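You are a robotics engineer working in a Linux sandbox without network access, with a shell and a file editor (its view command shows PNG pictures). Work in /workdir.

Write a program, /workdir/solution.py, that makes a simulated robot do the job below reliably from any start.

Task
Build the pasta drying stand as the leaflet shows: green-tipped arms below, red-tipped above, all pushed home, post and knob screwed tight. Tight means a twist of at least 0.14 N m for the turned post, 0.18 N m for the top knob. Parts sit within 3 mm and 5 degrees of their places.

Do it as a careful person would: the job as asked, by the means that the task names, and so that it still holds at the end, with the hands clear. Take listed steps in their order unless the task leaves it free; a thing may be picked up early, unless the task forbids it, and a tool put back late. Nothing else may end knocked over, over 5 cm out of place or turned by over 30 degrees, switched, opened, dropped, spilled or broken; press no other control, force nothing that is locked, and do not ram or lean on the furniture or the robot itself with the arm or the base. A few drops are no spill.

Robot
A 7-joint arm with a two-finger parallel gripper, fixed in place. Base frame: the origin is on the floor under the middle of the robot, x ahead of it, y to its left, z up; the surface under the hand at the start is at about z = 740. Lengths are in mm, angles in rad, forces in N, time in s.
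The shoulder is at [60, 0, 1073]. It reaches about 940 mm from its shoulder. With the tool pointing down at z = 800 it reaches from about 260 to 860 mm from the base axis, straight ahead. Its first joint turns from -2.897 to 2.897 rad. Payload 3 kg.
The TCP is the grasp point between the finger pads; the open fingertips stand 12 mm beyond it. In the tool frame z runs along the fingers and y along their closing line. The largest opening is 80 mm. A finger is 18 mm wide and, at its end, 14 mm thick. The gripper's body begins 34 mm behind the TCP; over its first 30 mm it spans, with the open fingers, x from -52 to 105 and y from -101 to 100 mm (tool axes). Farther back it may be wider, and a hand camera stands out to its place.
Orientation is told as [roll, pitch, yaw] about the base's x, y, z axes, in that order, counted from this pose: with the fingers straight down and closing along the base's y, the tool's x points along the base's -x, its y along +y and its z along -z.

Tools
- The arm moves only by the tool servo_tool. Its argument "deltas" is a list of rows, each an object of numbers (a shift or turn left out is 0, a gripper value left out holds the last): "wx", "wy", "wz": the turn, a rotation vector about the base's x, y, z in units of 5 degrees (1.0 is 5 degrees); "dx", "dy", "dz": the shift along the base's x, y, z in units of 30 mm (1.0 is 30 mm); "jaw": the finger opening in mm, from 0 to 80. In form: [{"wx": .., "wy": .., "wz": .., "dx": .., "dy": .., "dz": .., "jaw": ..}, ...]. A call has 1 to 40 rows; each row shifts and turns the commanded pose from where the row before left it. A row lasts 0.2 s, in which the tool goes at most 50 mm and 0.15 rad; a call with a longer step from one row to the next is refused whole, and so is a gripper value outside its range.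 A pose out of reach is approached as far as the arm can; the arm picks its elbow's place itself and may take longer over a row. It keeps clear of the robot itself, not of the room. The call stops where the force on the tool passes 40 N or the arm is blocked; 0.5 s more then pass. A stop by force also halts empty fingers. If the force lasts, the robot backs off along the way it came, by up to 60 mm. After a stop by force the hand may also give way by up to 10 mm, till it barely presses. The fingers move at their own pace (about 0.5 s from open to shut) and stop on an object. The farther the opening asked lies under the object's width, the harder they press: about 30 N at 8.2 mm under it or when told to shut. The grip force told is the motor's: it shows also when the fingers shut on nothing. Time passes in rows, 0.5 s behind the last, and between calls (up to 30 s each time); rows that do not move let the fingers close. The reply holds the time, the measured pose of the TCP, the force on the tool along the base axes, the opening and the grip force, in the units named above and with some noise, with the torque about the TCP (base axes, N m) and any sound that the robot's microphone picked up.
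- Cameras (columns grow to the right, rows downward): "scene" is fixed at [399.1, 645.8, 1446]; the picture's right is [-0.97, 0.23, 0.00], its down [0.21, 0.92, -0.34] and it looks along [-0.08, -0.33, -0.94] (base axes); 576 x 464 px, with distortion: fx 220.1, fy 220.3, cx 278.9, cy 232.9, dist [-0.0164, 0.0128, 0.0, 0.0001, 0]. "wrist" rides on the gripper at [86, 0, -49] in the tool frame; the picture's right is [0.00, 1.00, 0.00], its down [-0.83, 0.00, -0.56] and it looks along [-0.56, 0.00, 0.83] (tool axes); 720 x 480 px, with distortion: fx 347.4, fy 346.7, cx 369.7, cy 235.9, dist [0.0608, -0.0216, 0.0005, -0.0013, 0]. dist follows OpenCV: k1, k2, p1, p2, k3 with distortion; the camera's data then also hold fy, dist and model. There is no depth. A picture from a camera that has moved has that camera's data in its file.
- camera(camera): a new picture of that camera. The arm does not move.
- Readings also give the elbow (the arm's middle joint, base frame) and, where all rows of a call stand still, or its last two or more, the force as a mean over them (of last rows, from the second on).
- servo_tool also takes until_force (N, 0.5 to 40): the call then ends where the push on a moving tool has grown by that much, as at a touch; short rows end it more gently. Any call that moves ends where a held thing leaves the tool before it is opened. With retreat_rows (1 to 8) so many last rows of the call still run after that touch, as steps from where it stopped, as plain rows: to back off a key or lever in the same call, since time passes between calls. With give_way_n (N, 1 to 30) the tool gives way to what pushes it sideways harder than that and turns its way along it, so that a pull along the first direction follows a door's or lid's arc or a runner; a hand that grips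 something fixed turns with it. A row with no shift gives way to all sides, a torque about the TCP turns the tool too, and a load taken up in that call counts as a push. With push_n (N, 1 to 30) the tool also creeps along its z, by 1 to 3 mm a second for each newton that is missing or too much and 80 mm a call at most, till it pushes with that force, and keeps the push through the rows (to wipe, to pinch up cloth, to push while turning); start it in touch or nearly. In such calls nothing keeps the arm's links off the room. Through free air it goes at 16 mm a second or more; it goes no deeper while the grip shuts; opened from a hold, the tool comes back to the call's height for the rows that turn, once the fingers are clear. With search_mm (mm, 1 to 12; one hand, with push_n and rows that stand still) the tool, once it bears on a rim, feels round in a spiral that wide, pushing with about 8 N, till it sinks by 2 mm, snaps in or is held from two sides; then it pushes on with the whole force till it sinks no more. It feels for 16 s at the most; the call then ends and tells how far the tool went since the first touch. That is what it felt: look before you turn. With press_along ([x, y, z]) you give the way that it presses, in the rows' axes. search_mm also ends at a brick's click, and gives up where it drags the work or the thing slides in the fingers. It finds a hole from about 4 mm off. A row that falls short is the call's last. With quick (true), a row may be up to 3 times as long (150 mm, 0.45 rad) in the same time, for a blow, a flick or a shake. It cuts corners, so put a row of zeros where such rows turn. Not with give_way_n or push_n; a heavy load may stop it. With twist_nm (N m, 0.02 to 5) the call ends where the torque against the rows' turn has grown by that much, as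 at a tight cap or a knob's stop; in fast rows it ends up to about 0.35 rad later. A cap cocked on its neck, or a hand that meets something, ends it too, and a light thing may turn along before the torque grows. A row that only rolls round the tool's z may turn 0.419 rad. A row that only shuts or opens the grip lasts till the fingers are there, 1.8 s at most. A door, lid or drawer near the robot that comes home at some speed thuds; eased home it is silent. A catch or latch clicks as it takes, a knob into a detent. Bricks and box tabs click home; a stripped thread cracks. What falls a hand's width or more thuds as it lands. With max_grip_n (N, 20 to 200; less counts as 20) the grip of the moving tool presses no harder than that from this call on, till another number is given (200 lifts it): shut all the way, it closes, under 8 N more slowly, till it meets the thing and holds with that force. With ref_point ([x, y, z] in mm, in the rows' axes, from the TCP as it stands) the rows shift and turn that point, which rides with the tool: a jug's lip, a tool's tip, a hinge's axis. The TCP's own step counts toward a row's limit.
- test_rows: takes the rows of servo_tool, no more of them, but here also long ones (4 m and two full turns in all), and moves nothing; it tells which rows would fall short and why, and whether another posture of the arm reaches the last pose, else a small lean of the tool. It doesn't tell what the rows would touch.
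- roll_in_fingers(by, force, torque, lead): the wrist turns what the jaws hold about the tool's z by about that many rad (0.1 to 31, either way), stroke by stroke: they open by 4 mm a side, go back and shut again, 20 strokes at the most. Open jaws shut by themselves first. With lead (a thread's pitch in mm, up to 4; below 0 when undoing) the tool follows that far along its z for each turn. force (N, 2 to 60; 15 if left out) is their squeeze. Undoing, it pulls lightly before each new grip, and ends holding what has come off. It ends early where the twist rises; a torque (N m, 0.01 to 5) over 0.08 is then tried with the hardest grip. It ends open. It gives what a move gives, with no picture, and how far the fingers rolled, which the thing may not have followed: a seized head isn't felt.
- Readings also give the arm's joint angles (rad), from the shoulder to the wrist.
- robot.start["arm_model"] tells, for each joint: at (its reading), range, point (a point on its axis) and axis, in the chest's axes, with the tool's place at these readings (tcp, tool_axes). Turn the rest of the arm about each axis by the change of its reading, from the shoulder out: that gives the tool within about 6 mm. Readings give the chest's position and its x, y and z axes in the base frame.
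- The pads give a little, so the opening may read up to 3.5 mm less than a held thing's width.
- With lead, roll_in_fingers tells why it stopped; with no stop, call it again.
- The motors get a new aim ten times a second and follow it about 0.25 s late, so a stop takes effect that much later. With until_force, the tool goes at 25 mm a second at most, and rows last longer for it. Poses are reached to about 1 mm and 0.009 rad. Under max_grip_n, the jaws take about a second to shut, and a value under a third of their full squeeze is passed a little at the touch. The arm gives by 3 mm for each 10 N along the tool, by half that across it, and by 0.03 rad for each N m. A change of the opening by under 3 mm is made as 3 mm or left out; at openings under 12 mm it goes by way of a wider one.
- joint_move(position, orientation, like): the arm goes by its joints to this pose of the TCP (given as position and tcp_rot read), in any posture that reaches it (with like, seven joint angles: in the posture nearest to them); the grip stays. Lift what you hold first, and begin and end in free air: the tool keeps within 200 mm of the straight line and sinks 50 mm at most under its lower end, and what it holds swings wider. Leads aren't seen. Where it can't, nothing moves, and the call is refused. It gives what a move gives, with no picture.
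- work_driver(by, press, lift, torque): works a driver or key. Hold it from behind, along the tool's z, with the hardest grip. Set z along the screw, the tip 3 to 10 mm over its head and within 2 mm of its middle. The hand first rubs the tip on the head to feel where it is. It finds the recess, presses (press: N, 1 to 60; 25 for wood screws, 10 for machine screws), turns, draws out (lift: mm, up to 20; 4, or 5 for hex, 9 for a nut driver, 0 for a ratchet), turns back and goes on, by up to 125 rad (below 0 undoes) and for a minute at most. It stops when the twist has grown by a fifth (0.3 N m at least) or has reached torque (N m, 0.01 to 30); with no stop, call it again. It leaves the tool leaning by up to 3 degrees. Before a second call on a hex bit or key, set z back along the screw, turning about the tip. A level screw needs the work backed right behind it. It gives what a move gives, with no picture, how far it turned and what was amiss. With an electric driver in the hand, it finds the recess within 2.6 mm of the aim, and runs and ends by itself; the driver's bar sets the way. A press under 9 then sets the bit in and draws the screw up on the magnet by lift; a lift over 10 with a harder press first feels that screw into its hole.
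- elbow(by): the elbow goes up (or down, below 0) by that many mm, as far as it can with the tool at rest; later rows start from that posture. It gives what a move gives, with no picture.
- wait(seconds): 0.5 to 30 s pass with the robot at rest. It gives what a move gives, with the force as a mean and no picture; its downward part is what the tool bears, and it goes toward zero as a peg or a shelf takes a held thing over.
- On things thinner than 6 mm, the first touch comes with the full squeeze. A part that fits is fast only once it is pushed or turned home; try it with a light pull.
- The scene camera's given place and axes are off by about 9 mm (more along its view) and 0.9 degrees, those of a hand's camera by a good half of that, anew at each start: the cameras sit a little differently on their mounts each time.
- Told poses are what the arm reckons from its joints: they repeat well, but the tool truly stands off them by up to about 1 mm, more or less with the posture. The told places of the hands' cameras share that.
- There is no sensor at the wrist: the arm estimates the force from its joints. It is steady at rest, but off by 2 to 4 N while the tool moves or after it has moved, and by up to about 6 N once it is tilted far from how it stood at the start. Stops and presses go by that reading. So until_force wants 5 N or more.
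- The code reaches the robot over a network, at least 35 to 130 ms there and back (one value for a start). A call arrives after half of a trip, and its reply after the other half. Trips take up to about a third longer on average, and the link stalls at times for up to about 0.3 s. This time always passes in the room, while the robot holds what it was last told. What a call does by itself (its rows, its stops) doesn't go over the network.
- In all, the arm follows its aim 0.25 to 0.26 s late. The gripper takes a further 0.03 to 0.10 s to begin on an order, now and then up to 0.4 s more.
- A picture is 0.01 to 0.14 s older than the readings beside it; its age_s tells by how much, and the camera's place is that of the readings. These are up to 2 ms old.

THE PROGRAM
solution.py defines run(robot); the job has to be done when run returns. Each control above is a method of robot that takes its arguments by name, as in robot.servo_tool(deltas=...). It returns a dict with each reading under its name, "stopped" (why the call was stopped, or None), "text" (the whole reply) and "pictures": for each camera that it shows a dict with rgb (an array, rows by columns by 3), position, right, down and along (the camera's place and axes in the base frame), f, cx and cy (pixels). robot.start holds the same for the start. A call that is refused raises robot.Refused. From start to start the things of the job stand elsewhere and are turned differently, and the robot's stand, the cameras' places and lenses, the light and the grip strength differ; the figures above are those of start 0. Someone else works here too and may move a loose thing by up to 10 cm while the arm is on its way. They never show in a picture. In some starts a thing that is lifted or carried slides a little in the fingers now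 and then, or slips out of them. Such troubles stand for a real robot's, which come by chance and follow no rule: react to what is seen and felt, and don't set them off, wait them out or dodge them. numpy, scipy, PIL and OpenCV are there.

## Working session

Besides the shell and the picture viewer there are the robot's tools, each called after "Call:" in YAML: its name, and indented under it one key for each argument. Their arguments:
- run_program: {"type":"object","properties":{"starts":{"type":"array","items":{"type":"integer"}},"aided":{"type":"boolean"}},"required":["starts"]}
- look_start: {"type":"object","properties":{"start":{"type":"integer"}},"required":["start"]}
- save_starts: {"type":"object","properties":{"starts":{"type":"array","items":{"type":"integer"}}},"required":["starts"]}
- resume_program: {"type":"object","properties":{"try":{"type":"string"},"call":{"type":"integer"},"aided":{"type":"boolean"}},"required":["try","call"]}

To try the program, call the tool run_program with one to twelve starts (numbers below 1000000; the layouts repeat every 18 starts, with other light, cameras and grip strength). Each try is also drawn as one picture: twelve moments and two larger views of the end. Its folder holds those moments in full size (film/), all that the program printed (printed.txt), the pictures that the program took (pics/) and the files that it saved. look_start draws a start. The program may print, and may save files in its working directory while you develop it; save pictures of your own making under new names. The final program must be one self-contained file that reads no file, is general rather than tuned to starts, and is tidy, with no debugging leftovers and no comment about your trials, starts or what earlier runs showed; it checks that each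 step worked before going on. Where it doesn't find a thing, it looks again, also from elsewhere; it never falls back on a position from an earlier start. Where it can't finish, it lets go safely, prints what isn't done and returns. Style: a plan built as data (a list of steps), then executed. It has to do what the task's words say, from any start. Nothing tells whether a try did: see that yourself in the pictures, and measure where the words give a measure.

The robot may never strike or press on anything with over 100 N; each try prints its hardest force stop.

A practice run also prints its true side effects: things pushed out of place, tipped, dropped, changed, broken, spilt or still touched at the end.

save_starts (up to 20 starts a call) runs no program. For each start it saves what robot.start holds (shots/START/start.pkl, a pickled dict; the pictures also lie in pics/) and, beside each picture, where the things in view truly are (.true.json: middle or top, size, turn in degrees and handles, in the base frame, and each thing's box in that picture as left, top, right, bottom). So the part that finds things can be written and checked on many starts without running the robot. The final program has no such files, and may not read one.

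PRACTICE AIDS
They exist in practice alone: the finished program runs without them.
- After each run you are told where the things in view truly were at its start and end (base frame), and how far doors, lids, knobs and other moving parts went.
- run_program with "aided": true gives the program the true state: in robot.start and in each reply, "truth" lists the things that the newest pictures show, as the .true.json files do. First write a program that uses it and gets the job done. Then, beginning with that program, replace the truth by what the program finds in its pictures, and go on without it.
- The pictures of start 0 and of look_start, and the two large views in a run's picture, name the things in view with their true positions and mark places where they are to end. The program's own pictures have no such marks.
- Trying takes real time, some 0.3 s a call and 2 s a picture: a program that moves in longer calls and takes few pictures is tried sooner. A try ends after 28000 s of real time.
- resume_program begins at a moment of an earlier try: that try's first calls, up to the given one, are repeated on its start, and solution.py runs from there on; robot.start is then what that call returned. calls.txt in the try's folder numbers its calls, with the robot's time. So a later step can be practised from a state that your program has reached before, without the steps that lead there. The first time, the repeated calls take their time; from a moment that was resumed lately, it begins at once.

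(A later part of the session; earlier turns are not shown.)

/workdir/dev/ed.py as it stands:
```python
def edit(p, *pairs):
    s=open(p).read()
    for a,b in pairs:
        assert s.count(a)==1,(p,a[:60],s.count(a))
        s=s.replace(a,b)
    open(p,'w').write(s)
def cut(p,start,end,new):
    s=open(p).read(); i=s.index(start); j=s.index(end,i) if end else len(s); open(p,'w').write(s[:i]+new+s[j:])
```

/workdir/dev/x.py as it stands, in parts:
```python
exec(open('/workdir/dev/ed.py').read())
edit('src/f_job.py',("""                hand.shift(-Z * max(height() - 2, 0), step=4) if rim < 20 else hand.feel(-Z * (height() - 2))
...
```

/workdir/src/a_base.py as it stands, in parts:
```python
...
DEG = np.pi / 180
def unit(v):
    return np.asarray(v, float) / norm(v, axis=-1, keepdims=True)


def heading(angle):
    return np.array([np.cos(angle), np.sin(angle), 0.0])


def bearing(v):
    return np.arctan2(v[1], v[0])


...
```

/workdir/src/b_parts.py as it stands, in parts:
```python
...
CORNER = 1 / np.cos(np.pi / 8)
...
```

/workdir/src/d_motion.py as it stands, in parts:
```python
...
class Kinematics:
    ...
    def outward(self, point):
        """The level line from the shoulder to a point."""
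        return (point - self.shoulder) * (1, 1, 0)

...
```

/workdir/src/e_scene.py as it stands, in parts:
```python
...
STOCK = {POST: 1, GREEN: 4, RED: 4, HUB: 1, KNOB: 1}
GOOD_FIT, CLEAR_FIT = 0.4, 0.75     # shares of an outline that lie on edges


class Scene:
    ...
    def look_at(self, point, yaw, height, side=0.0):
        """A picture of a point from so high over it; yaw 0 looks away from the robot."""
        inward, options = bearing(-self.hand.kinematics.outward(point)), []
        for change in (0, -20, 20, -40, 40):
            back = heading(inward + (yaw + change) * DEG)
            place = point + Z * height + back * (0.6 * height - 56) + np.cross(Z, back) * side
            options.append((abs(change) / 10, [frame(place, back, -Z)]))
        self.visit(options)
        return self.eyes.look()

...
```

```bash
cd /workdir && sed -n 1,290p src/f_job.py
```

```text
# ------------------------------------------------------------------------------------- the job

GRIP_AT = {POST: 100, HUB: 38, KNOB: 20, GREEN: 86, RED: 82}        # along the part, from its origin
OTHER_GRIPS = {POST: (115, 85, 70, 58), HUB: (), KNOB: (), GREEN: (78, 98, 110, 125, 140), RED: (77, 92, 102, 112)}
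OPENING = {POST: 55, HUB: 80, KNOB: 55, GREEN: 26, RED: 26}
# How far over its seat a part first rests, and how far over that it stands where it misses the hole.
RESTS = {POST: (5, 9), HUB: (0, 68), KNOB: (8, 4)}
PITCH = 1.25
HOLE_DEPTH = HUB_FLAT - HOLE_BOTTOM
TAPS = np.vstack([ring(0, 1), ring(1.5, 6), ring(2.9, 12), ring(4.3, 16)])
TWIST = 18 * DEG
TIGHT = {POST: 0.14, KNOB: 0.18}        # N m
MOST_TWIST = 0.6                        # N m
STROKE = 36 * DEG


def hand_turns(thing):
    """How the hand may be turned to take a thing from above, each with a cost."""
    line, pitches = axis(thing.place), (0, 6, -6, 15, -15, 30, -30, 45)
    if thing.lying:
        squares = [frame((0, 0, 0), line, np.cross(line, np.cross(line, Z)))]
        rolls = (0, -7, 7, -14, 14) + (() if thing.part is HUB else (-25, 25, -40, 40))
    else:
        turns = np.arange(0, 360, 45 if thing.part is HUB else 15) * DEG
        squares, rolls = [frame((0, 0, 0), thing.place[:3, :3] @ heading(turn), -Z) for turn in turns], (0,)
    return [(abs(roll) / 3 + abs(pitch), square @ pose(turn=X * roll * DEG) @ pose(turn=Y * pitch * DEG))
            for square, roll, pitch in itertools.product(squares, rolls, pitches)]


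@dataclass
class Grip:
    cost: float
    tool: np.ndarray
    opening: float


def grips(thing, along, turns, obstacles):
    """For each of the hand's turns, the best grip so far along the thing for which there is room."""
    part = thing.part
    near = [other for other in obstacles if other.distance(thing.middle) < 250]
    tries = list(itertools.product((0, 3, 7, 9), (OPENING[part], part.width + 8)))      # how short, how wide
    squares = pose(apply(thing.place, Z * along)) @ np.array([turn for _, turn in turns])
    costs = []
    for short, opening in tries:
        room = np.min([room_for(squares @ pose(-Z * (short + back)), finger_balls(opening), near) for back in (0, 12, 24)]
                      + [room_for(squares @ pose(-Z * short), HAND_BALLS, near + [thing])], axis=0)
        cost = short ** 2 / 5 + 2 * (opening < OPENING[part]) + 10 * np.maximum(1 - room / 4, 0) ** 2
        costs.append(np.where(room > 0.5, cost + abs(along - GRIP_AT[part]) / 4, np.inf))
    return [Grip(turn_cost + cost, square @ pose(-Z * tries[best][0]), tries[best][1])
            for (turn_cost, _), square, cost, best in zip(turns, squares, np.min(costs, axis=0), np.argmin(costs, axis=0))
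            if cost < np.inf]


def working_grips(thing, obstacles):
    """The grips with which a part can be put in its place."""
    turns = hand_turns(thing)
    if thing.part in HOLES:
        turns = [(cost, turn) for cost, turn in turns if abs(axis(turn) @ axis(thing.place)) < 0.3]
    return [grip for along in (GRIP_AT[thing.part], *OTHER_GRIPS[thing.part])
            for grip in grips(thing, along, turns, obstacles)]


def rescue_grips(thing, obstacles):
    """The grips anywhere on a long part, and with the hand either way round."""
    turns = [(cost, turn @ pose(turn=Z * half)) for cost, turn in hand_turns(thing) for half in (0, np.pi)]
    spots = np.arange(20, POST_WOOD - 15, 15) if thing.part is POST else np.arange(10, thing.part.length - 9, 10)
    return [grip for along in spots if thing.part.length > 100 for grip in grips(thing, along, turns, obstacles)]


class Job:
    """The steps of the job.  Each can be begun again after a setback."""

    def __init__(self, robot):
        self.hand = Hand(robot)
        self.eyes = Eyes(robot, self.hand)
        self.scene = Scene(self.hand, self.eyes)
        self.places = []        # where the held part may be laid down

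    @contextmanager
    def leaving_by(self, way, opening):
        """However the work inside ends, the hand backs off by this shift, open unless it carries a part."""
        try:
            yield
        finally:
            if not self.hand.held:
                self.hand.release(opening)
            self.hand.follow([pose(way) @ self.hand.aim], step=20)

    def close_on(self, width, squeeze=100):
        self.hand.set_jaw(0, squeeze)
        if not -4 < self.hand.gap - width < 2:
            raise Setback(f"the fingers closed to {self.hand.gap:.0f} mm on a thing {width:.0f} mm wide")

    def reach_in(self, goal, opening):
        """Brings the open fingers round a thing, feeling their way."""
        hand = self.hand
        hand.go(goal @ pose(-Z * 55), jaw=opening, step=20)
        if hand.feel(axis(goal) * 55, force=12):
            raise Setback("the fingers met something")
        hand.settle(goal)

    def hover(self, things, kind):
        """Takes the hand over the first of the things that it can grip.  Gives that one and the grip."""
        for thing in things:
            ways = kind(thing, self.scene.obstacles(thing))
            options = [(way.cost, [way.tool @ pose(-Z * 85), pose(Z * 15) @ way.tool, way.tool]) for way in ways]
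            with suppress(NoRoom):
                return thing, ways[self.scene.visit(options, thing)]
        raise NoRoom(f"the hand cannot get at a {things[0].part.name}")

    def pick(self, things, kind):
        """Picks up one of the things with a grip of this kind."""
        for _ in range(3):
            thing, grip = self.hover(things, kind)
            goal = self.scene.locate(thing) @ grip.tool
            shift, turn = difference(grip.tool, goal)
            if norm(shift) < 3 and norm(turn) < 5 * DEG:
                break
        with self.leaving_by(Z * 15, grip.opening):
            self.reach_in(goal, grip.opening)
            self.close_on(thing.part.width)
            self.take(thing)
        self.places = [thing.place] if kind is working_grips and grip.cost < 8 else self.scene.open_places(thing)
        self.hand.go(pose(Z * 15) @ goal @ pose(-Z * 50))

    def fetch(self, part):
        """Picks up a part of this kind: one that lies out of its rack, or else the nearest to the stand."""
        scene = self.scene
        things = [thing for thing in scene.loose if thing.part is part]
        things.sort(key=lambda thing: norm(thing.middle - origin(scene.stand))
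                    - 50 * abs(thing.middle[2] - TABLE_Z - RACK_HEIGHT))
        if self.hand.held:
            return
        if not things:
            raise Setback(f"no {part.name} is to be seen")
        try:
            self.pick(things, working_grips)
        except NoRoom:
            self.rescue(things[0])
            raise

    def rescue(self, thing):
        """Gets a part out of a tight spot: takes it to an open place, or else moves the stand away from it."""
        with suppress(NoRoom):
            if not self.hand.held:
                self.pick([thing], rescue_grips)
            return self.lay_down()
        if self.scene.fitted(KNOB) and not self.hand.held:
            self.make_room(thing)

    def take(self, thing):
        """Notes the thing as held, centred by the fingers.  A long one may lie farther along than it did."""
        hand = self.hand
        held = inv(hand.place) @ thing.place
        across = -Z if thing.lying else axis(held, 0)
        hand.held = Thing(thing.part, frame(origin(held) * (1, 0, 1), across, axis(held) * (1, 0, 1)))
        if thing.part.length > 100 and origin(held)[0] < -50:
            seen = self.scene.seen_hold(self.eyes.look(), GOOD_FIT)
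            if seen is None or abs(origin(seen - held)[0]) > 8:
                hand.held = None
                raise Setback(f"the {thing.part.name} is not where it was")
        self.scene.loose.remove(thing)

    def lay_down(self):
        """Lays the held part down where it came from, or in an open place if that spot was tight."""
        hand = self.hand
        goals = [pose(Z * 15) @ place @ inv(hand.held.place) for place in self.places]
        goal = goals[self.scene.visit([(0, [goal @ pose(-Z * 50), goal]) for goal in goals])]
        hand.go(goal)
        with self.leaving_by(-axis(goal) * 60, OPENING[hand.held.part]):
            hand.feel(-Z * 60)
            self.scene.loose.append(hand.held.moved(hand.place))
            hand.held = None

    def set_on(self, part):
        """Sets the post on the foot's stud, or the hub or the knob on the post's pin."""
        hand, scene = self.hand, self.scene
        self.fetch(part)
        rest, rim = RESTS[part]
        if part is HUB:     # turned so that the hand can get at each of its holes
            first = bearing(hand.kinematics.outward(origin(scene.stand))) + 30 * DEG
            turns = first + np.arange(8) * np.pi / 4
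        else:
            turns = np.arange(0, 360, 10) * DEG
        places = [pose(Z * (origin(SEAT[part])[2] + rest), Z * turn) for turn in turns]
        tools = [pose(origin(scene.stand)) @ place @ inv(hand.held.place) for place in places]
        options = [(0, [pose(Z * (rim + 35)) @ tool, tool @ pose(-Z * 70), tool]) for tool in tools]
        place = places[scene.visit(options, POST, HUB)]
        view = self.eyes.look()
        scene.check_hold(view)
        if axis(hand.place)[2] < -0.7:
            scene.stand = pose(scene.foot_shift(view) / 2) @ scene.stand
        goal = pose(origin(scene.stand)) @ place
        with self.leaving_by(Z * (rim + 25), OPENING[part]):
            self.lower(goal, rim)
            hand.release(OPENING[part])
            hand.shift(-axis(hand.place) * 70, step=20)
        if part is HUB:
            scene.stand = pose(origin(scene.stand)) @ pose(turn=Z * bearing(axis(place, 0)))
        scene.built.append(Thing(part, pose(Z * rest) @ SEAT[part]))

    def lower(self, goal, rim):
        """Lowers the held part to its place, tapping round till its hole lets it sink."""
        hand = self.hand
        end = origin(hand.held.place)

        def height():
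            return apply(hand.place, end)[2] - origin(goal)[2]

        hand.settle(pose(Z * (rim + 3)) @ goal @ inv(hand.held.place), end)
        over = hand.aim
        for x, y in TAPS:
            way = [pose(Z * (origin(over) - origin(hand.aim))[2]) @ hand.aim, pose((x, y, 0)) @ over, pose((x, y, -6.5)) @ over]
            if not hand.follow(way, step=3):
                break
            if height() < rim - 2.2:
                (hand.shift if rim < 20 else hand.feel)(-Z * max(height() - 2, 0), step=4)
                touched = hand.feel(-Z * (max(height(), 2) + 8), force=6, step=1.5)
                if touched and -max(rim / 8, 2.5) < height() < max(rim - 15, 2.5):
                    return
                break
        hand.follow([pose(Z * (origin(over) - origin(hand.aim))[2]) @ hand.aim], step=6)
        raise Setback(f"the {hand.held.part.name} did not find its place")

    def mount(self, part):
        if not self.scene.fitted(part):
            self.set_on(part)
        if self.scene.confirm_top() > RESTS[part][0] + 3:
            raise Setback(f"the {part.name} does not sit down")

    def screw_down(self, part, height, width):
        """Spins the post or the knob down its thread, gripping from above at this height over the table."""
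        hand, scene = self.hand, self.scene
        if not scene.fitted(part):
            self.mount(part)
        thing = scene.fitted(part)[0]
        rest = origin(thing.place)[2] - origin(SEAT[part])[2]
        point = apply(scene.stand, Z * (height + rest))
        goal = frame(point, -hand.kinematics.outward(point), -Z)
        scene.visit([(0, [goal @ pose(-Z * 85), goal])], part, HUB)
        scene.foot_shift(self.eyes.look(), limit=3)
        with self.leaving_by(Z * 70, width + 22):
            self.reach_in(goal, width + 22)
            self.close_on(width)
            hand.release(width + 8)
            needed, total = rest / PITCH * 2 * np.pi, 0
            while total < needed + 25:
                rolled, stopped = hand.roll(by=10, force=25, torque=0.12, lead=PITCH)
                total += max(rolled, 1)
                if stopped and total > needed - 6:
                    break
            else:
                raise Setback(f"the {part.name} does not come to the end of its thread")
        thing.place = SEAT[part]
        if scene.confirm_top() > 2.5:
            raise Setback(f"the {part.name} is not down on its seat")

    def wring(self, part, point):
        """One hard stroke on the post or the knob.  Gives the most twist that the wrist bore in it."""
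        hand = self.hand
        self.close_on(part.width, squeeze=32)       # the fingers then slip before a thread is harmed
        hand.shift(-Z * 3)
        readings = [hand.torque[2]]
        while len(readings) <= 6 and readings[-1] - readings[0] < MOST_TWIST:
            hand.go(about(point, -Z * STROKE / 6) @ hand.aim, swing=0.06)
            readings.append(hand.torque[2])
        hand.release(OPENING[part])
        return max(readings[1:]) - hand.torque[2]

    def tighten(self, part):
        """Gives the post a last turn by its wood, or the knob by its waist, pressing the foot on the table."""
        hand, scene = self.hand, self.scene
        point = apply(scene.stand @ SEAT[part], Z * GRIP_AT[part])
        ways = [frame(point, Z, heading(a)) if part is POST else frame(point, heading(a), -Z) for a in np.arange(0, 360, 10) * DEG]
        stroke = about(point, -Z * STROKE)
        start = ways[scene.visit([(0, [way @ pose(-Z * 85), stroke @ way, way]) for way in ways], part, HUB)]
        scene.foot_shift(self.eyes.look(), limit=10)
        with self.leaving_by(-axis(start) * 80, OPENING[part]):
            self.reach_in(start, OPENING[part])
            tight_strokes = 0
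            for _ in range(8):
                tight_strokes += self.wring(part, point) > TIGHT[part]
                if tight_strokes == 2:
                    break
                hand.go(start)
            else:
                raise Setback(f"the {part.name} does not get tight")
        scene.inspect()

    def make_room(self, stuck=None):
```

```bash
cd /workdir && sed -n 290,510p src/f_job.py
```

```text
    def make_room(self, stuck=None):
        """Moves the stand by its knob, if the hand could not get at the arms or round the stand otherwise."""
        hand, scene = self.hand, self.scene
        here = origin(scene.stand)
        shifts = grid(np.arange(-250, 251, 10), np.arange(-250, 251, 10), [0])
        spots = here + shifts
        lack = scene.outlying(spots, 600)
        lack += [(290 if arm.part is RED or arm is stuck else 190) - norm((spots - arm.middle)[:, :2], axis=1)
                 for arm in scene.loose]
        for thing in scene.obstacles(*SEAT):
            room = [thing.distance(here + shifts * share + Z * 20) for share in np.linspace(0, 1, 6)]
            lack.append(3 * (min(room[0][0], 95) - np.min(room, axis=0)))
        shift = shifts[np.argmin(norm(shifts, axis=1) + 5 * np.maximum(lack, 0).sum(axis=0))]
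        if norm(shift) < 15:
            return
        point = apply(scene.stand @ SEAT[KNOB], Z * GRIP_AT[KNOB])
        ways = [frame(point, heading(a), -Z) for a in np.arange(0, 360, 15) * DEG]
        start = ways[scene.visit([(0, [way @ pose(-Z * 85), pose(shift) @ way, way]) for way in ways], KNOB, HUB)]
        scene.foot_shift(self.eyes.look())
        with self.leaving_by(Z * 70, OPENING[KNOB]):
            self.reach_in(start, OPENING[KNOB])
            self.close_on(KNOB.width)
            hand.shift(Z * 8, step=3)
            hand.shift(shift, step=6)
            hand.shift(-Z * 8, step=3)
        scene.stand = pose(shift) @ scene.stand
        scene.inspect()

    def free_holes(self, part):
        taken = [axis(arm.place) for arm in self.scene.fitted(part)]
        return [hole for hole in HOLES[part] if all(axis(hole) @ line < 0.9 for line in taken)]

    def next_hole(self, part):
        """The free hole that points farthest from the arms still to be fetched."""
        scene = self.scene
        others = [arm.middle for arm in scene.loose if arm.part is part] or [origin(scene.stand)]
        return max(self.free_holes(part), key=lambda hole: norm(apply(scene.stand @ hole, Z * 150) - np.mean(others, axis=0)))

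    def arm_tool(self, hole, gap, roll):
        """The tool's pose where the held arm's end is so far from the hole's bottom."""
        return self.scene.stand @ hole @ pose(Z * gap, Z * roll) @ inv(self.hand.held.place)

    def feed(self, hole, distance, pace=2.3):
        """Feeds the held arm along its hole, twisting it to and fro so that a light push is enough."""
        hand = self.hand
        line, point = axis(self.scene.stand @ hole), origin(hand.aim @ hand.held.place)
        count = 1 + int(np.ceil(abs(distance) / pace))
        twists = [TWIST * (-1) ** k for k in range(count - 1)] + [0]
        travel = np.r_[np.arange(0.5, count - 1), count - 1] * distance / (count - 1)
        aims = [pose(-line * way) @ about(point, line * twist) @ hand.aim for way, twist in zip(travel, twists)]
        if not hand.follow(aims, swing=0.1):
            raise Setback(f"the arm was stopped in its hole: {hand.reply['stopped']}")

    def arm_gap(self, hole):
        """How far the held arm's end is from the bottom of its hole, which it must have entered."""
        hand, scene, view = self.hand, self.scene, self.eyes.look()
        scene.check_hold(view)
        stand = pose(scene.foot_shift(view, limit=15)) @ scene.stand
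        *aside, gap = origin(inv(stand @ hole) @ hand.place @ hand.held.place)
        if gap > HOLE_DEPTH - 5 or norm(aside) > 5:
            raise Setback("the arm missed its hole")
        return gap

    def insert(self, part):
        """Fetches an arm and works it into a free hole."""
        hand, scene = self.hand, self.scene
        self.fetch(part)
        hole = self.next_hole(part)
        rolls = np.array([0, -8, 8]) * DEG
        options = [(abs(roll) * 20, [pose(Z * 25) @ self.arm_tool(hole, HOLE_DEPTH + 15, roll)]
                    + [self.arm_tool(hole, gap, roll + twist) for gap in (HOLE_DEPTH, 0) for twist in (-TWIST, TWIST)]) for roll in rolls]
        roll = rolls[scene.visit(options)]
        hand.go(self.arm_tool(hole, HOLE_DEPTH + 10, roll))
        view = self.eyes.look()
        if scene.check_hold(view) > 6:
            hand.shift(Z * 25)
            self.lay_down()
            raise Setback(f"the {part.name} slid in the fingers, and needs a new grip")
        scene.stand = pose(scene.foot_shift(view)) @ scene.stand
        line = axis(scene.stand @ hole)
        hand.settle(self.arm_tool(hole, HOLE_DEPTH + 3, roll), origin(hand.held.place))
        outside = pose(line * 12) @ hand.aim
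        try:
            hand.shift(-line * 7, step=2.5)
            self.feed(hole, 7)
            gap = self.arm_gap(hole)
        except Setback:
            if hand.held:
                self.feed(hole, -12)
                hand.go(outside)
            raise
        scene.built.append(Thing(part, hole))
        self.finish_feed(hole, gap + 2, 2.3)

    def finish_feed(self, hole, distance, pace):
        hand = self.hand
        with self.leaving_by(-axis(hand.place) * 60, OPENING[hand.held.part]):
            try:
                self.feed(hole, distance, pace)
            finally:
                hand.held = None

    def gauge(self, arm):
        """Looks down on an arm in the stand.  Gives its place and how far it is short of home."""
        hand, scene = self.hand, self.scene
        line = axis(scene.stand @ arm.place)
        point = apply(scene.stand, Z * 330)
        turns = np.array([0, -10, 10, -25, 25]) * DEG
        backs = [heading(bearing(line) + turn) for turn in turns]
        scene.visit([(abs(turn) * 20, [frame(point + back * 110, back, -Z)]) for turn, back in zip(turns, backs)])
        hand.set_jaw(80)
        view = self.eyes.look()
        scene.fit_stand([view], 10)
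        thing = arm.moved(scene.stand)
        others = [other.moved(scene.stand) for other in scene.built if other is not arm]
        fit = self.eyes.fit([view], [thing], thing.place, (0, 0, 10, 2, 2, 0), 20, others)
        if fit.quality < GOOD_FIT:
            scene.built.remove(arm)
            raise Setback(f"a {arm.part.name} is missing from its hole")
        thing = thing.moved(fit.motion)
        return thing, origin(inv(scene.stand @ arm.place) @ thing.place)[2]

    def drive_home(self, arm):
        """Measures an arm in the stand, and pushes it on till it is home."""
        hand, scene = self.hand, self.scene
        for _ in range(3):
            thing, gap = self.gauge(arm)
            if gap < 1.6:
                return
            grip = frame(apply(thing.place, Z * GRIP_AT[arm.part]), axis(thing.place), -Z)
            scene.visit([(0, [grip @ pose(-Z * 70), grip])], arm.part)
            with self.leaving_by(Z * 20, OPENING[arm.part]):
                self.reach_in(grip, OPENING[arm.part])
                self.close_on(arm.part.width)
                hand.held = thing.moved(inv(hand.place))
                self.finish_feed(arm.place, gap + 3, 1.0)
        raise Setback(f"a {arm.part.name} stays {gap:.0f} mm short of home")

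    def add_arms(self, part, count):
        """Brings the number of these arms in the stand up to count."""
        while len(self.scene.fitted(part)) < count:
            self.insert(part)
        self.drive_home(self.scene.fitted(part)[-1])

    def check_arms(self):
        for part in HOLES:
            if self.free_holes(part):
                self.add_arms(part, len(HOLES[part]))
        for arm in self.scene.built[len(SEAT):]:
            self.drive_home(arm)

    def survey(self):
        if not self.hand.held:
            self.hand.set_jaw(80)
        self.scene.survey()

    def find_parts(self):
        self.survey()
        for part in STOCK:
            if self.scene.missing(part):
                raise Setback(f"a {part.name} is not to be seen")

    def withdraw(self):
        """Puts back what is still held, and lifts the hand clear."""
        hand = self.hand
        if hand.held:
            self.lay_down()
        hand.follow([hand.raised(hand.joints, TABLE_Z + 400)[0]])


# ------------------------------------------------------------------------------------ the plan

@dataclass
class Step:
    name: str
    action: object
    arguments: tuple = ()


PLAN = [
    Step("find the parts", Job.find_parts),
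    Step("stand the post on the foot's stud", Job.mount, (POST,)),
    Step("screw the post down by its pin", Job.screw_down, (POST, FOOT_TOP + POST_LENGTH - 26, 10)),
    Step("tighten the post", Job.tighten, (POST,)),
    Step("slide the hub onto the pin", Job.mount, (HUB,)),
    Step("set the knob on the pin", Job.mount, (KNOB,)),
    Step("screw the knob down", Job.screw_down, (KNOB, HUB_BASE + HUB_HEIGHT + GRIP_AT[KNOB], KNOB.width)),
    Step("tighten the knob", Job.tighten, (KNOB,)),
    Step("make room round the stand", Job.make_room),
    *[Step(f"push {part.name} {count} home", Job.add_arms, (part, count)) for part in (GREEN, RED) for count in (1, 2, 3, 4)],
    Step("check that the post and the knob are still tight", Job.tighten, (KNOB,)),
    Step("check that all the arms are still home", Job.check_arms),
]
ATTEMPTS = 7


def carry_out(job, step, troubles):
    """Tries a step, with a new look over the table after each setback.  Tells whether it worked."""
    for attempt in range(ATTEMPTS):
        try:
            if attempt > 1 and job.hand.held:
                job.lay_down()
            if attempt and step.action is not Job.find_parts:
                job.survey()
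            step.action(job, *step.arguments)
            return True
        except troubles as trouble:
            print(f"Setback in '{step.name}': {trouble}")
    return False


def run(robot):
    job, troubles = Job(robot), (Setback, robot.Refused)
    undone = list(itertools.dropwhile(lambda step: carry_out(job, step, troubles), PLAN))
    try:
        job.withdraw()
    except troubles as trouble:
        print(f"The hand could not withdraw: {trouble}")
    print("Not done: " + "; ".join(step.name for step in undone) if undone else "The stand is built.")
```

```bash
cd /workdir && ls runs | tail -12; cat dev/lg.sh; cat dev/trace.py; cat dev/hooks.py; grep -v REFUSED runs/038_start3/log.txt | grep -n -i -E "setback|closed|hub" | head -60
```

```text
036_start16
036_start17
036_start4
036_start8
037_start1
037_start12
037_start17
037_start4
038_start14
038_start3
038_start7
038_start9
#!/bin/bash
# lg.sh run [from-regex] [lines]: compact log
awk -v pat="${2:-.}" '$0~pat{p=1} p' /workdir/runs/$1/log.txt | sed -E "s/'//g; s/servo_tool //; s/, /,/g; s/ \[\]//g; s/stopped in row/row/; s/: the (force on the tool|torque grew).*//; s/\{by[^}]*\}//; s/\.0([],) ])/\1/g; s/-tipped arm//; s/: /:/g; s/^ +/ /" | cut -c1-${W:-170} | head -${3:-60}


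# ---- dev tracing
import traceback as _tb
_S = dict(truth={}, job=None, n=0, depth=0, views=[])
def _f(v, d=1): return np.round(np.asarray(v, float), d).tolist()
def _t(): return _S['job'].hand.reply['t'] if _S['job'] else 0
class _Robot:
    def __init__(s, r): s._r = r; s.start = r.start; s.Refused = r.Refused
    def __getattr__(s, name):
        fn = getattr(s._r, name)
        def call(**kw):
            _S['n'] += 1
            try: r = fn(**kw)
            except s.Refused as e: log('   REFUSED #%d' % _S['n'], name, e, _f(_S['job'].hand.joints, 2), _f(kw.get('like', 0), 2), _f(kw.get('position', 0), 0)); raise
            if name == 'camera':
                _S['truth'] = r.get('truth', []); _S['pic'] = r['pictures'][kw['camera']]
            else:
                odd = [l for l in r['text'].split('\n') if any(w in l for w in ('sound', 'heard', 'thud', 'click', 'crack'))]
                if name == 'roll_in_fingers' or r['stopped'] or odd:
                    log('     #%d' % _S['n'], name, {k: v for k, v in kw.items() if k not in ('deltas', 'like', 'orientation', 'position')}, 'p', r['position'], 'F', r['wrist_force'], 'T', r['ft_torque'], 'gap', r['finger_gap'],
                        re.findall(r'rolled: \S+', r['text']), (r['stopped'] or '')[:40], odd)
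            return r
        return call
def _near(thing):
    key = {FOOT: 'foot', POST: 'post', HUB: 'hub', KNOB: 'knob', GREEN: 'green', RED: 'red', LEAFLET: 'leaflet'}[thing.part]
    c = [t for t in _S['truth'] if key in t['name']]
    if not c: return None
    return min(c, key=lambda t: norm(np.array(t['centre']) - thing.middle))
def _err(thing):
    t = _near(thing)
    if t is None: return 'unseen'
    e = thing.middle - t['centre']
    if thing.part is FOOT: e[2] += 7
    s = 'err %s' % _f(e)
    if thing.part is HUB: s += ' yaw %.1f' % wrap(bearing(axis(thing.place, 0)) / DEG - t['yaw'], 90)
    elif abs(axis(thing.place)[2]) < .7: s += ' yaw %.1f' % wrap(bearing(axis(thing.place)) / DEG - t['yaw'] - (90 if thing.part in HOLES else 0), 180 if thing.part in HOLES else 360)
    return s + ' tilt %.1f/%s' % (np.degrees(np.arccos(np.clip(axis(thing.place)[2], -1, 1))), t['tilt'])
def _wrap(cls, name, after):
    fn = getattr(cls, name)
    def w(self, *a, **k):
        try: r = fn(self, *a, **k)
        except Setback:
            if 'fit' in _S and name != 'survey': log('   x', name, '#%d' % _S['n'], _q())
            raise
        try: after(self, r, *a)
        except Exception: log(_tb.format_exc())
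        return r
    setattr(cls, name, w)
def _after_look(self, v):
    _S['views'].append(dict(pic=_S['pic'], tool=v.tool, gap=self.hand.gap, n=_S['n'], truth=_S['truth'], mount=self.mount, balance=self.balance,
        held=self.hand.held and (self.hand.held.part.name, self.hand.held.place), stand=_S['job'].scene.stand, built=[(t.part.name, t.place) for t in _S['job'].scene.built]))
    if _S['truth']: _S.setdefault('all', {}).update({(t['name'], tuple(t['centre'])): t for t in _S['truth']})
def _after_fit(self, fit, *a): _S['fit'] = fit
def _q(): return {k[:2]: round(float(v), 2) for k, v in _S['fit'].support.items()}
def _after_survey(self, r):
    keep = _S['truth']; _S['truth'] = list(_S.pop('all', {}).values())
    log('   survey:', '; '.join(t.part.name[:4] + ' ' + _err(t).split(' tilt')[0][4:] for t in self.standing[:1] + self.loose), 'leaflet', _f(origin(self.leaflet[0].place), 0), _f(bearing(axis(self.leaflet[0].place, 0)) / DEG, 0), 'true', (_near(self.leaflet[0]) or {}).get('centre'))
    _S['truth'] = keep
_wrap(Eyes, 'look', _after_look); _wrap(Eyes, 'fit', _after_fit); _wrap(Eyes, 'best_fit', _after_fit); _wrap(Scene, 'survey', _after_survey)
_wrap(Scene, 'sweep', lambda s, v: log('   sweep', [(round(bearing(s.hand.kinematics.outward(origin(w.tool))) / DEG), round(float(w.maps['table'].mean()), 2)) for w in v]))
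_wrap(Scene, 'calibrate', lambda s, v, *a: log('   calib', _q(), _f(origin(s.eyes.mount)), _f(difference(np.eye(4), s.eyes.mount)[1] / DEG), 'bal', _f(s.eyes.balance, 2)))
_wrap(Scene, 'fit_stand', lambda s, f, v, *a: log('   stand', len(v), _q(), _f(origin(s.stand)[:2]), _err(s.standing[min(len(s.built) - 1, 2)])))
_wrap(Scene, 'locate', lambda s, m, t: log('   locate #%d' % _S['n'], t.part.name[:5], _q(), 'moved', _f(t.middle - apply(inv(m), t.middle)), _err(t)))
_wrap(Job, 'gauge', lambda s, r, a: log('   gauge #%d' % _S['n'], _q(), 'gap %.1f' % r[1], _err(r[0]), 'true gap', _true_gap(r[0]), 'z', (_near(r[0]) or {'centre': [0] * 3})['centre'][2], _twists()))
_wrap(Job, 'arm_gap', lambda s, r, a: log('   arm_gap %.1f' % r))
_wrap(Scene, 'confirm_top', lambda s, v, *a: log('   top', s.built[-1].part.name, _q(), 'over seat %.1f' % v, _err(s.standing[-1])))
_wrap(Scene, 'inspect', lambda s, v, *a: log('   inspect', [round(float(w.hole_evidence(s.standing[2])), 1) for w in v] if len(s.built) > 2 else '', _twists()))
_wrap(Scene, 'foot_shift', lambda s, d, v, *a: log('   foot #%d' % _S['n'], _q(), 'shift', _f(d[:2]), _err(s.standing[0].moved(pose(d))), 'F', _f(s.hand.force)))
_wrap(Scene, 'seen_hold', lambda s, d, v, *a: log('   hold #%d' % _S['n'], _q(), 'none') if d is None else log('   hold #%d' % _S['n'], _q(), 'end', _f(origin(s.hand.held.place)), 'seen', _f(origin(d)), 'pitch %.1f' % (difference(s.hand.held.place, d)[1][1] / DEG), _err(Thing(s.hand.held.part, v.tool @ d)), 'gap', s.hand.gap, s.hand.reply['finger_force']))
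_wrap(Scene, 'examine', lambda s, r, t: log('   examine #%d' % _S['n'], t.part.name[:5], _q(), _f(t.middle), _err(t)))
_wrap(Hand, 'release', lambda s, r, o: o - s.gap > 1.05 and log('   short open #%d' % _S['n'], o, s.gap))
_wrap(Job, 'wring', lambda s, r, *a: log('   twist #%d %.2f' % (_S['n'], r)))
_wrap(Job, 'hover', lambda s, r, *a: log('   hover #%d' % _S['n'], r[0].part.name[:5], _f(origin(inv(r[1].tool) @ r[0].place)), 'lean', _f(axis(r[1].tool), 2), 'open', r[1].opening, 'cost %.0f' % r[1].cost))
_wrap(Job, 'lay_down', lambda s, r: log('   laid #%d' % _S['n'], _f(s.scene.loose[-1].middle)))
def _twists():
    y = {t['name'][-4:]: t['yaw'] for t in _S['truth']}
    return 'foot %s post-foot %.0f knob-post %.0f hub %s' % (y.get('foot'), wrap(y.get('post', 0) - y.get('foot', 0), 360), wrap(y.get('knob', 0) - y.get('post', 0), 360), y.get(' hub'))
def _true_gap(thing):
    t, h = _near(thing), [t for t in _S['truth'] if 'hub' in t['name']]
    return round(norm((np.array(t['centre']) - h[0]['centre'])[:2]) - thing.part.length / 2 - 8, 1) if t and h else None
import glob as _glob
_PARTS = {p.name: p for p in (FOOT, POST, HUB, KNOB, GREEN, RED, LEAFLET, RACK)}
def _state(job):
    s = job.scene; L = lambda ts: [(t.part.name, t.place) for t in ts]
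    return dict(mount=job.eyes.mount, seat=job.eyes.seat, balance=job.eyes.balance, aim=job.hand.aim, stand=s.stand, table=s.table, sweeps=s.sweeps, built=L(s.built), loose=L(s.loose), leaflet=L(s.leaflet), racks=[(k.name, t.place) for k, t in s.racks.items()])
def _restore(job, d):
    s = job.scene; L = lambda ts: [Thing(_PARTS[n], p) for n, p in ts]
    job.eyes.mount, job.eyes.seat, job.eyes.balance, job.hand.aim, s.stand, s.table, s.sweeps = (d[k] for k in ('mount', 'seat', 'balance', 'aim', 'stand', 'table', 'sweeps'))
    job.eyes.calibrated = True; s.built, s.loose, s.leaflet, s.racks = L(d['built']), L(d['loose']), L(d['leaflet']), {_PARTS[n]: Thing(RACK, p) for n, p in d['racks']}
_carry = carry_out
def carry_out(job, step, troubles):
    _S['job'] = job; t0 = _tm.process_time(); log('==', step.name, '#%d' % _S['n'], 't', _t())
    _S.setdefault('states', {})[step.name] = (_S['n'], _state(job)); _pk.dump(_S['states'], open('states.pkl', 'wb'))
    if globals().get('RESUME') and not _S.get('resumed'):
        _restore(job, _pk.load(open(_glob.glob('/workdir/runs/%s/states.pkl' % RESUME[0])[0], 'rb'))[RESUME[1]][1]); _S['resumed'] = True
    if globals().get('STOP_AT') == step.name: return False
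    return _carry(job, step, troubles)
def print(*a):
    log('!!', '#%d' % _S['n'], *a); __import__('builtins').print(*a)
_run = run
def run(robot):
    if globals().get('RESUME'):
        model = _pk.load(open(_glob.glob('/workdir/runs/%s/model.pkl' % RESUME[0])[0], 'rb'))
        robot.start = dict(robot.wait(seconds=0.5), arm_model=model, pictures=robot.camera(camera='wrist')['pictures'])
        _S['n'] = _pk.load(open(_glob.glob('/workdir/runs/%s/states.pkl' % RESUME[0])[0], 'rb'))[RESUME[1]][0] + 2
        del PLAN[:[s.name for s in PLAN].index(RESUME[1])]
    _pk.dump(robot.start['arm_model'], open('model.pkl', 'wb'))
    try: _run(_Robot(robot))
    except Exception: log(_tb.format_exc()); raise
    finally:
        log('end', _t(), 'cpu %.0f' % _tm.process_time())
        for v in _S['views']: v['pic'] = dict(v['pic'], rgb=cv2.imencode('.png', v['pic']['rgb'])[1])
        _pk.dump(_S['views'], open('views.pkl', 'wb'))


# ---- dev hooks
import pickle as _pk, time as _tm
np.set_printoptions(precision=2, suppress=True, linewidth=200)
_LOG = open('log.txt', 'w')
def log(*a): __import__('builtins').print(*a, file=_LOG, flush=True)
def truth_things(truth):
    out = []
    for t in truth:
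        n = t['name']; c = np.array(t['centre'], float); y = t['yaw'] * DEG
        if 'foot' in n: out.append(Thing(FOOT, pose([c[0], c[1], TABLE_Z])))
        elif 'hub' in n: out.append(Thing(HUB, pose(c - Z * 28, Z * y)))
        elif 'knob' in n: out.append(Thing(KNOB, pose(c - Z * 17)))
        elif 'post' in n: out.append(Thing(POST, frame(c - heading(y) * 106.5, Z, heading(y)) if t['tilt'] > 45 else pose(c - Z * 106.5)))
        elif 'tipped' in n:
            p = GREEN if 'green' in n else RED; u = heading(y + np.pi / 2); out.append(Thing(p, frame(c - u * p.length / 2, Z, u)))
        elif 'leaflet' in n:
            u = heading(y + np.pi / 2); out.append(Thing(LEAFLET, frame(np.array([c[0], c[1], TABLE_Z]) - u * 96, u, Z * np.cos(LEAFLET_LEAN) + u * np.sin(LEAFLET_LEAN))))
    return out
4:   survey: foot [-0.1, -0.3, 0.0]; post [-0.3, -1.3, 0.0] yaw 0.0; gree [0.3, -2.0, 0.0] yaw -0.5; gree [-0.1, -1.5, 0.0] yaw -0.4; gree [0.9, -2.1, 0.0] yaw -0.3; gree [-0.5, -2.0, 0.0] yaw -0.1; red- [0.0, -1.8, 0.0] yaw 0.1; red- [-0.4, -2.2, 0.0] yaw 0.2; red- [-0.2, -1.4, 0.0] yaw 0.1; red- [-0.7, -1.9, 0.0] yaw 0.1; hub [-0.2, -0.8, 0.0] yaw 0.1; knob [-0.2, -1.2, 0.0] leaflet [539.0, 738.0, 740.0] 44.0 true [606.0, 804.0, 873.0]
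11:!! #34 Setback in 'stand the post on the foot's stud': dropped on purpose
14:   inspect  foot -33.0 post-foot -142 knob-post -130 hub 169.0
16:   survey: foot [0.0, -0.4, 0.0]; post [0.8, -0.9, 0.0] yaw 90.3; gree [2.5, -0.7, 0.0] yaw -0.3; gree [-0.1, -1.7, 0.0] yaw -0.3; gree [2.1, -0.1, 0.0] yaw -0.4; gree [-0.5, -2.5, 0.0] yaw -0.3; red- [-0.5, -2.3, 0.0] yaw -0.0; red- [-0.3, -1.6, 0.0] yaw -0.1; red- [-0.4, -1.6, 0.0] yaw -0.0; red- [-0.9, -2.0, 0.0] yaw 0.1; hub [-0.2, -1.0, 0.0] yaw -44.7; knob [-0.2, -1.5, 0.0] leaflet [539.0, 738.0, 740.0] 44.0 true [606.0, 804.0, 873.0]
23:   inspect  foot -33.0 post-foot -167 knob-post -105 hub 169.0
31:   inspect  foot -37.0 post-foot -150 knob-post -118 hub 169.0
38:   inspect  foot -38.0 post-foot -167 knob-post -100 hub 169.0
39:== slide the hub onto the pin #145 t 320.6
40:   hover #146 hub [0.0, 0.0, 38.0] lean [0.0, 0.0, -1.0] open 80 cost 0
41:   locate #147 hub {'da': 0.89} moved [0.2, 0.5, 0.0] err [-0.0, -0.5, 0.0] yaw -44.8 tilt 0.0/0
42:   DROP hub from [478.0, 425.0, 848.0]
43:!! #157 Setback in 'slide the hub onto the pin': dropped on purpose
46:   inspect  foot -38.0 post-foot -167 knob-post -100 hub -163.0
47:   examine #207 hub {'da': 0.1} [258.3, 284.3, 769.0] err [-75.7, 39.3, -209.0] yaw -8.0 tilt 90.0/2
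48:   survey: foot [0.2, -0.8, 0.0]; red- [-0.6, -1.4, 0.0] yaw -0.1; red- [-0.3, -1.7, 0.0] yaw -0.1; red- [-0.0, -1.1, 0.0] yaw -0.0; red- [-0.1, -1.0, 0.0] yaw -0.1; hub [62.3, 31.3, -208.0] yaw 32.0; knob [-0.2, -1.0, 0.0] leaflet [539.0, 738.0, 740.0] 44.0 true [606.0, 804.0, 873.0]
49:   hover #208 hub [-38.0, -0.0, -0.0] lean [-0.09, -0.09, -0.99] open 80 cost 2
51:!! #209 Setback in 'slide the hub onto the pin': the hub is not where it was
55:   inspect  foot -38.0 post-foot -167 knob-post -100 hub 167.0
60:   examine #255 hub {'da': 0.83} [332.4, 455.1, 769.0] err [0.4, -0.9, 0.0] yaw 13.0 tilt 90.0/90
61:   survey: foot [0.1, -0.6, 0.0]; gree [0.1, -0.8, 0.0] yaw -0.0; gree [-0.2, -1.5, 0.0] yaw -0.1; gree [0.6, -1.2, 0.0] yaw -0.0; gree [0.3, -1.6, 0.0] yaw -0.3; red- [-0.7, -2.1, 0.0] yaw 0.1; red- [-0.5, -1.5, 0.0] yaw -0.0; red- [-0.3, -1.6, 0.0] yaw 0.0; red- [-1.1, -2.0, 0.0] yaw 0.0; hub [0.4, -0.9, 0.0] yaw 13.0; knob [-0.1, -1.4, 0.0] leaflet [539.0, 738.0, 740.0] 44.0 true [606.0, 804.0, 873.0]
62:   hover #257 hub [-38.0, 0.0, 3.0] lean [-0.12, 0.03, -0.99] open 80 cost 4
63:   locate #258 hub {'da': 0.78} moved [-0.2, 1.3, 0.0] err [0.2, 0.4, 0.0] yaw 13.0 tilt 90.0/90
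64:!! #264 Setback in 'slide the hub onto the pin': the fingers closed to 60 mm on a thing 58 mm wide
67:   inspect  foot -38.0 post-foot -167 knob-post -100 hub 167.0
68:   examine #285 hub {'da': 0.82} [332.1, 455.2, 769.0] err [0.1, -0.8, 0.0] yaw 13.0 tilt 90.0/90
69:   survey: foot [0.2, -0.7, 0.0]; gree [0.3, -1.9, 0.0] yaw -0.2; gree [2.5, -0.5, 0.0] yaw -0.1; gree [0.0, -1.5, 0.0] yaw -0.2; gree [-0.4, -2.2, 0.0] yaw -0.2; red- [-0.6, -2.3, 0.0] yaw 0.0; red- [-0.5, -1.7, 0.0] yaw -0.1; red- [-0.9, -1.8, 0.0] yaw 0.2; red- [-0.4, -1.7, 0.0] yaw 0.4; hub [0.1, -0.8, 0.0] yaw 13.0; knob [-0.2, -1.2, 0.0] leaflet [539.0, 738.0, 740.0] 44.0 true [606.0, 804.0, 873.0]
70:   hover #287 hub [-38.0, 0.0, 3.0] lean [-0.12, 0.03, -0.99] open 80 cost 4
71:   locate #288 hub {'da': 0.77} moved [0.1, 1.3, 0.0] err [0.2, 0.5, 0.0] yaw 13.0 tilt 90.0/90
72:!! #295 Setback in 'slide the hub onto the pin': the fingers closed to 60 mm on a thing 58 mm wide
75:   inspect  foot -38.0 post-foot -167 knob-post -100 hub 167.0
76:   examine #316 hub {'da': 0.8} [332.0, 455.1, 769.0] err [-0.0, -0.9, 0.0] yaw 13.0 tilt 90.0/90
77:   survey: foot [-0.1, -0.4, 0.0]; gree [0.4, -2.2, 0.0] yaw -0.7; gree [0.3, -1.9, 0.0] yaw -0.4; gree [-0.0, -1.8, 0.0] yaw -0.3; gree [-0.5, -2.2, 0.0] yaw -0.2; red- [-0.6, -2.1, 0.0] yaw -0.0; red- [-1.1, -1.8, 0.0] yaw -0.1; red- [-0.4, -1.4, 0.0] yaw 0.0; red- [-0.2, -1.3, 0.0] yaw 0.1; hub [-0.0, -0.9, 0.0] yaw 13.0; knob [-0.3, -1.2, 0.0] leaflet [539.0, 738.0, 740.0] 44.0 true [606.0, 804.0, 873.0]
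78:   hover #318 hub [-38.0, 0.0, 3.0] lean [-0.12, 0.03, -0.99] open 80 cost 4
79:   locate #319 hub {'da': 0.78} moved [-0.1, 1.3, 0.0] err [-0.2, 0.4, 0.0] yaw 13.0 tilt 90.0/90
81:!! #329 Setback in 'slide the hub onto the pin': the fingers closed to 60 mm on a thing 58 mm wide
84:   inspect  foot -38.0 post-foot -167 knob-post -100 hub 167.0
85:   examine #352 hub {'da': 0.83} [332.2, 454.7, 769.0] err [0.2, -0.3, 0.0] yaw 13.0 tilt 90.0/90
86:   survey: foot [0.0, -0.5, 0.0]; gree [0.2, -2.0, 0.0] yaw -0.2; gree [-0.2, -1.7, 0.0] yaw -0.3; gree [-0.5, -2.5, 0.0] yaw -0.1; gree [0.8, -2.2, 0.0] yaw -0.2; red- [-0.4, -1.5, 0.0] yaw 0.0; red- [-0.8, -2.2, 0.0] yaw 0.2; red- [-0.3, -1.6, 0.0] yaw -0.0; red- [-1.0, -2.0, 0.0] yaw -0.0; hub [0.2, -0.3, 0.0] yaw 13.0; knob [-0.1, -1.5, 0.0] leaflet [539.0, 738.0, 740.0] 44.0 true [606.0, 804.0, 873.0]
87:   hover #354 hub [-38.0, -0.0, 3.0] lean [-0.12, 0.03, -0.99] open 80 cost 4
88:   locate #355 hub {'da': 0.78} moved [-0.2, 1.3, 0.0] err [-0.1, 1.0, 0.0] yaw 13.0 tilt 90.0/90
89:!! #366 Setback in 'slide the hub onto the pin': the fingers closed to 60 mm on a thing 58 mm wide
92:   inspect  foot -38.0 post-foot -167 knob-post -100 hub 167.0
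93:   examine #387 hub {'da': 0.83} [331.7, 454.4, 769.0] err [-0.3, -0.6, 0.0] yaw 13.0 tilt 90.0/90
94:   survey: foot [0.3, -0.7, 0.0]; gree [0.7, -2.3, 0.0] yaw -0.0; gree [1.8, -0.2, 0.0] yaw -0.1; gree [-0.2, -1.6, 0.0] yaw -0.1; gree [-0.6, -2.4, 0.0] yaw -0.2; red- [-0.2, -1.5, 0.0] yaw -0.1; red- [-0.6, -2.3, 0.0] yaw -0.0; red- [-0.4, -1.4, 0.0] yaw 0.2; red- [-0.8, -1.9, 0.0] yaw 0.1; hub [-0.3, -0.6, 0.0] yaw 13.0; knob [-0.6, -1.2, 0.0] leaflet [539.0, 738.0, 740.0] 44.0 true [606.0, 804.0, 873.0]
95:   hover #389 hub [-38.0, 0.0, 3.0] lean [-0.12, 0.03, -0.99] open 80 cost 4
96:   locate #390 hub {'da': 0.78} moved [-0.3, 1.6, 0.0] err [-0.6, 1.0, 0.0] yaw 13.0 tilt 90.0/90
97:!! #399 Setback in 'slide the hub onto the pin': the fingers closed to 60 mm on a thing 58 mm wide
98:!! #400 Not done: slide the hub onto the pin; set the knob on the pin; screw the knob down; tighten the knob; make room round the stand; push green-tipped arm 1 home; push green-tipped arm 2 home; push green-tipped arm 3 home; push green-tipped arm 4 home; push red-tipped arm 1 home; push red-tipped arm 2 home; push red-tipped arm 3 home; push red-tipped arm 4 home; check that the post and the knob are still tight; check that all the arms are still home
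```

```bash
cd /workdir && cat > /tmp/e1.py <<'EOF'
exec(open('dev/ed.py').read())
edit('src/f_job.py',
 ("        if not -4 < self.hand.gap - width < 2:\n", "        if not width - 4 < self.hand.gap < width * CORNER + 1.5:\n"))
edit('src/e_scene.py',
 ("""        inward, options = bearing(-self.hand.kinematics.outward(point)), []
""", """        outward, options = self.hand.kinematics.outward, []
"""),
 ("""            back = heading(inward + (yaw + change) * DEG)
            place = point + Z * height + back * (0.6 * height - 56) + np.cross(Z, back) * side
""", """            back = heading(bearing(-outward(point)) + (yaw + change) * DEG)
            place = point + Z * height + back * (0.6 * height - 56) + np.cross(Z, back) * side
            place += unit(outward(place)) * max(NEAREST_LOOK - norm(outward(place)), 0)
"""),
 ("GOOD_FIT, CLEAR_FIT = 0.4, 0.75     # shares of an outline that lie on edges\n",
  "GOOD_FIT, CLEAR_FIT = 0.4, 0.75     # shares of an outline that lie on edges\nNEAREST_LOOK = 320.0                # from the shoulder\n"))
EOF
python3 /tmp/e1.py && dev/build.sh dev/hooks.py dev/trace.py && cat dev/dry.py | head -70
```

```text
"""kinematic dry run: python dev/dry.py seed layouts..."""
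exec(open('/workdir/dev/vw.py').read())
import json, time, types, traceback
class Fake:
    class Refused(Exception): pass
    def __init__(s,lay):
        s.start=dict(pickle.load(open(f'/workdir/shots/{lay}/start.pkl','rb')),stopped=None); s.k=Kinematics(s.start); s.q=np.array(s.start['joint angles']); s.gap=80; s.notes=[]; s.n=0
        s.T=s.k.forward(s.q[None])[0][0]
    def reply(s):
        s.n+=1
        with warnings.catch_warnings():
            warnings.simplefilter('ignore'); r=Rotation.from_matrix(s.T[:3,:3]@HAND_DOWN).as_euler('xyz')
        return {'position':origin(s.T).copy(),'tcp_rot':r,'joint angles':s.q,'wrist_force':[0,0,0],'ft_torque':[0,0,0],'finger_gap':s.gap,'stopped':None,'text':''}
    def servo_tool(s,deltas,**k):
        bad=0
        for d in deltas:
            s.T=pose(np.array([d['dx'],d['dy'],d['dz']])*30)@about(origin(s.T),np.array([d['wx'],d['wy'],d['wz']])*5*DEG)@s.T
            q,ok=s.k.solve([s.T],s.q[None],0.02); s.q=q[0]; bad+=not ok[0]
            if 'jaw' in d: s.gap=d['jaw']
        if bad: s.notes.append('short@%s:%s'%(s.step[:22],traceback.extract_stack()[-4].name))
        return s.reply()
    def joint_move(s,position,orientation,like): s.q=np.array(like); s.T=s.k.forward(s.q[None])[0][0]; return s.reply()
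def state_of(lay):
    for f in sorted(glob.glob('/workdir/runs/*/states.pkl'),reverse=True):
        if int(f.split('start')[1].split('/')[0])%18==lay:
            d=pickle.load(open(f,'rb')).get("stand the post on the foot's stud")
            if d and len(d[1]['loose'])==11: return d[1]
Eyes.look=lambda s: None
Hand.check_hold=lambda s: None
Hand.roll=lambda s,**k:(40,'x')
def _feel(s,by,**k):
    if by[2]==-60 and s.held:
        b=part_balls(s.held.moved(s.aim)); by=-Z*min((b[:,2]-(b[:,3] if s.held.moved(s.aim).lying else 0)).min()-TABLE_Z,60)
    s.shift(by); return False
Hand.feel=_feel
Scene.foot_shift=lambda s,v,limit=0: np.zeros(3)
Scene.check_hold=lambda s,v: 0
Scene.locate=lambda s,t: np.eye(4)
Scene.seen_hold=lambda s,v,l=0: s.hand.held.place
Scene.fit_stand=lambda s,v,r: None
def _inspect(s,reach=0): [s.look_at(apply(s.stand,Z*FOOT_TOP),yaw,310,110 if s.hand.held else 0) for yaw in (-80,0,80)]
Scene.inspect=_inspect; Scene.confirm_top=lambda s:(s.inspect(),0)[1]
Eyes.fit=lambda s,*a,**k: Fit(np.eye(4),{'a':1},1)
def _close(s,w,squeeze=0): s.hand.set_jaw(w)
Job.close_on=_close
Job.lower=lambda s,goal,rim: s.hand.go(goal@inv(s.hand.held.place))
Job.arm_gap=lambda s,h: 10
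def _wring(s,part,point): s.hand.go(about(point,-Z*STROKE)@s.hand.aim); return 1
Job.wring=_wring
def dry(lay,rng,jitter):
    d=state_of(lay)
    if d is None: return print(lay,'no state')
    r=Fake(lay); job=Job(r); sc=job.scene; L=lambda ts:[Thing(PARTS[n],p) for n,p in ts]
    sc.stand,sc.table,sc.loose,sc.leaflet=d['stand'],d['table'],L(d['loose']),L(d['leaflet']); foot=Thing(FOOT,sc.stand)
    for part in (GREEN,RED):
        f=[t for t in sc.loose if t.part is part]
        sc.racks[part]=Thing(RACK,frame(np.mean([t.middle for t in f],axis=0)*(1,1,0)+Z*TABLE_Z,axis(f[0].place),Z))
    if jitter: 
        thing=[t for t in sc.loose if t.part in SEAT][rng.integers(3)]
        for _ in range(50):
            new=thing.moved(pose(heading(rng.uniform(0,7))*rng.uniform(30,100))@about(thing.middle,Z*rng.uniform(-.4,.4)))
            if min(o.distance(part_balls(new)[:,:3]).min() for o in sc.obstacles(thing))>new.part.width/2+15: thing.place=new.place; break
    def survey():
        if not job.hand.held: job.hand.set_jaw(80)
        job.hand.travel(job.hand.choose([(0,[frame(origin(sc.stand)*(1,1,0)+Z*1180,-job.hand.kinematics.outward(origin(sc.stand)),-Z)])],sc.obstacles())[1],sc.obstacles()); sc.inspect()
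    job.survey=survey
    t0=time.time()
    for step in PLAN:
        r.step=step.name
        for attempt in range(3):
```

```bash
cd /workdir && timeout 560 python3 dev/dry.py 0 2>&1 | tail -25 | cut -c1-200
```

```text
0 11s moved 22 
1 11s moved 30 
2 12s moved 177 
3 11s moved 20 
4 11s moved 22 
5 11s moved 0 
6 11s moved 64 
7 11s moved 57 
8 10s moved 0 
9 11s moved 0 
10 11s moved 22 
11 11s moved 0 
12 11s moved 92 
13 11s moved 82 
14 11s moved 82 
15 11s moved 108 
16 11s moved 63 
17 12s moved 0 short@push red-tipped arm 1 :insert; short@push red-tipped arm 1 :finish_feed
```

```bash
cd /workdir && grep -n "NEAREST_LOOK\|width \* CORNER" src/*.py && tail -5 solution.py | cut -c1-120 && grep -c "dropped on purpose" solution.py; ls runs | tail -3
```

```text
src/e_scene.py:5:NEAREST_LOOK = 320.0                # from the shoulder
src/e_scene.py:58:            place += unit(outward(place)) * max(NEAREST_LOOK - norm(outward(place)), 0)
src/f_job.py:91:        if not width - 4 < self.hand.gap < width * CORNER + 1.5:
    except Exception: log(_tb.format_exc()); raise
    finally:
        log('end', _t(), 'cpu %.0f' % _tm.process_time())
        for v in _S['views']: v['pic'] = dict(v['pic'], rgb=cv2.imencode('.png', v['pic']['rgb'])[1])
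        _pk.dump(_S['views'], open('views.pkl', 'wb'))
0
038_start3
038_start7
038_start9
```

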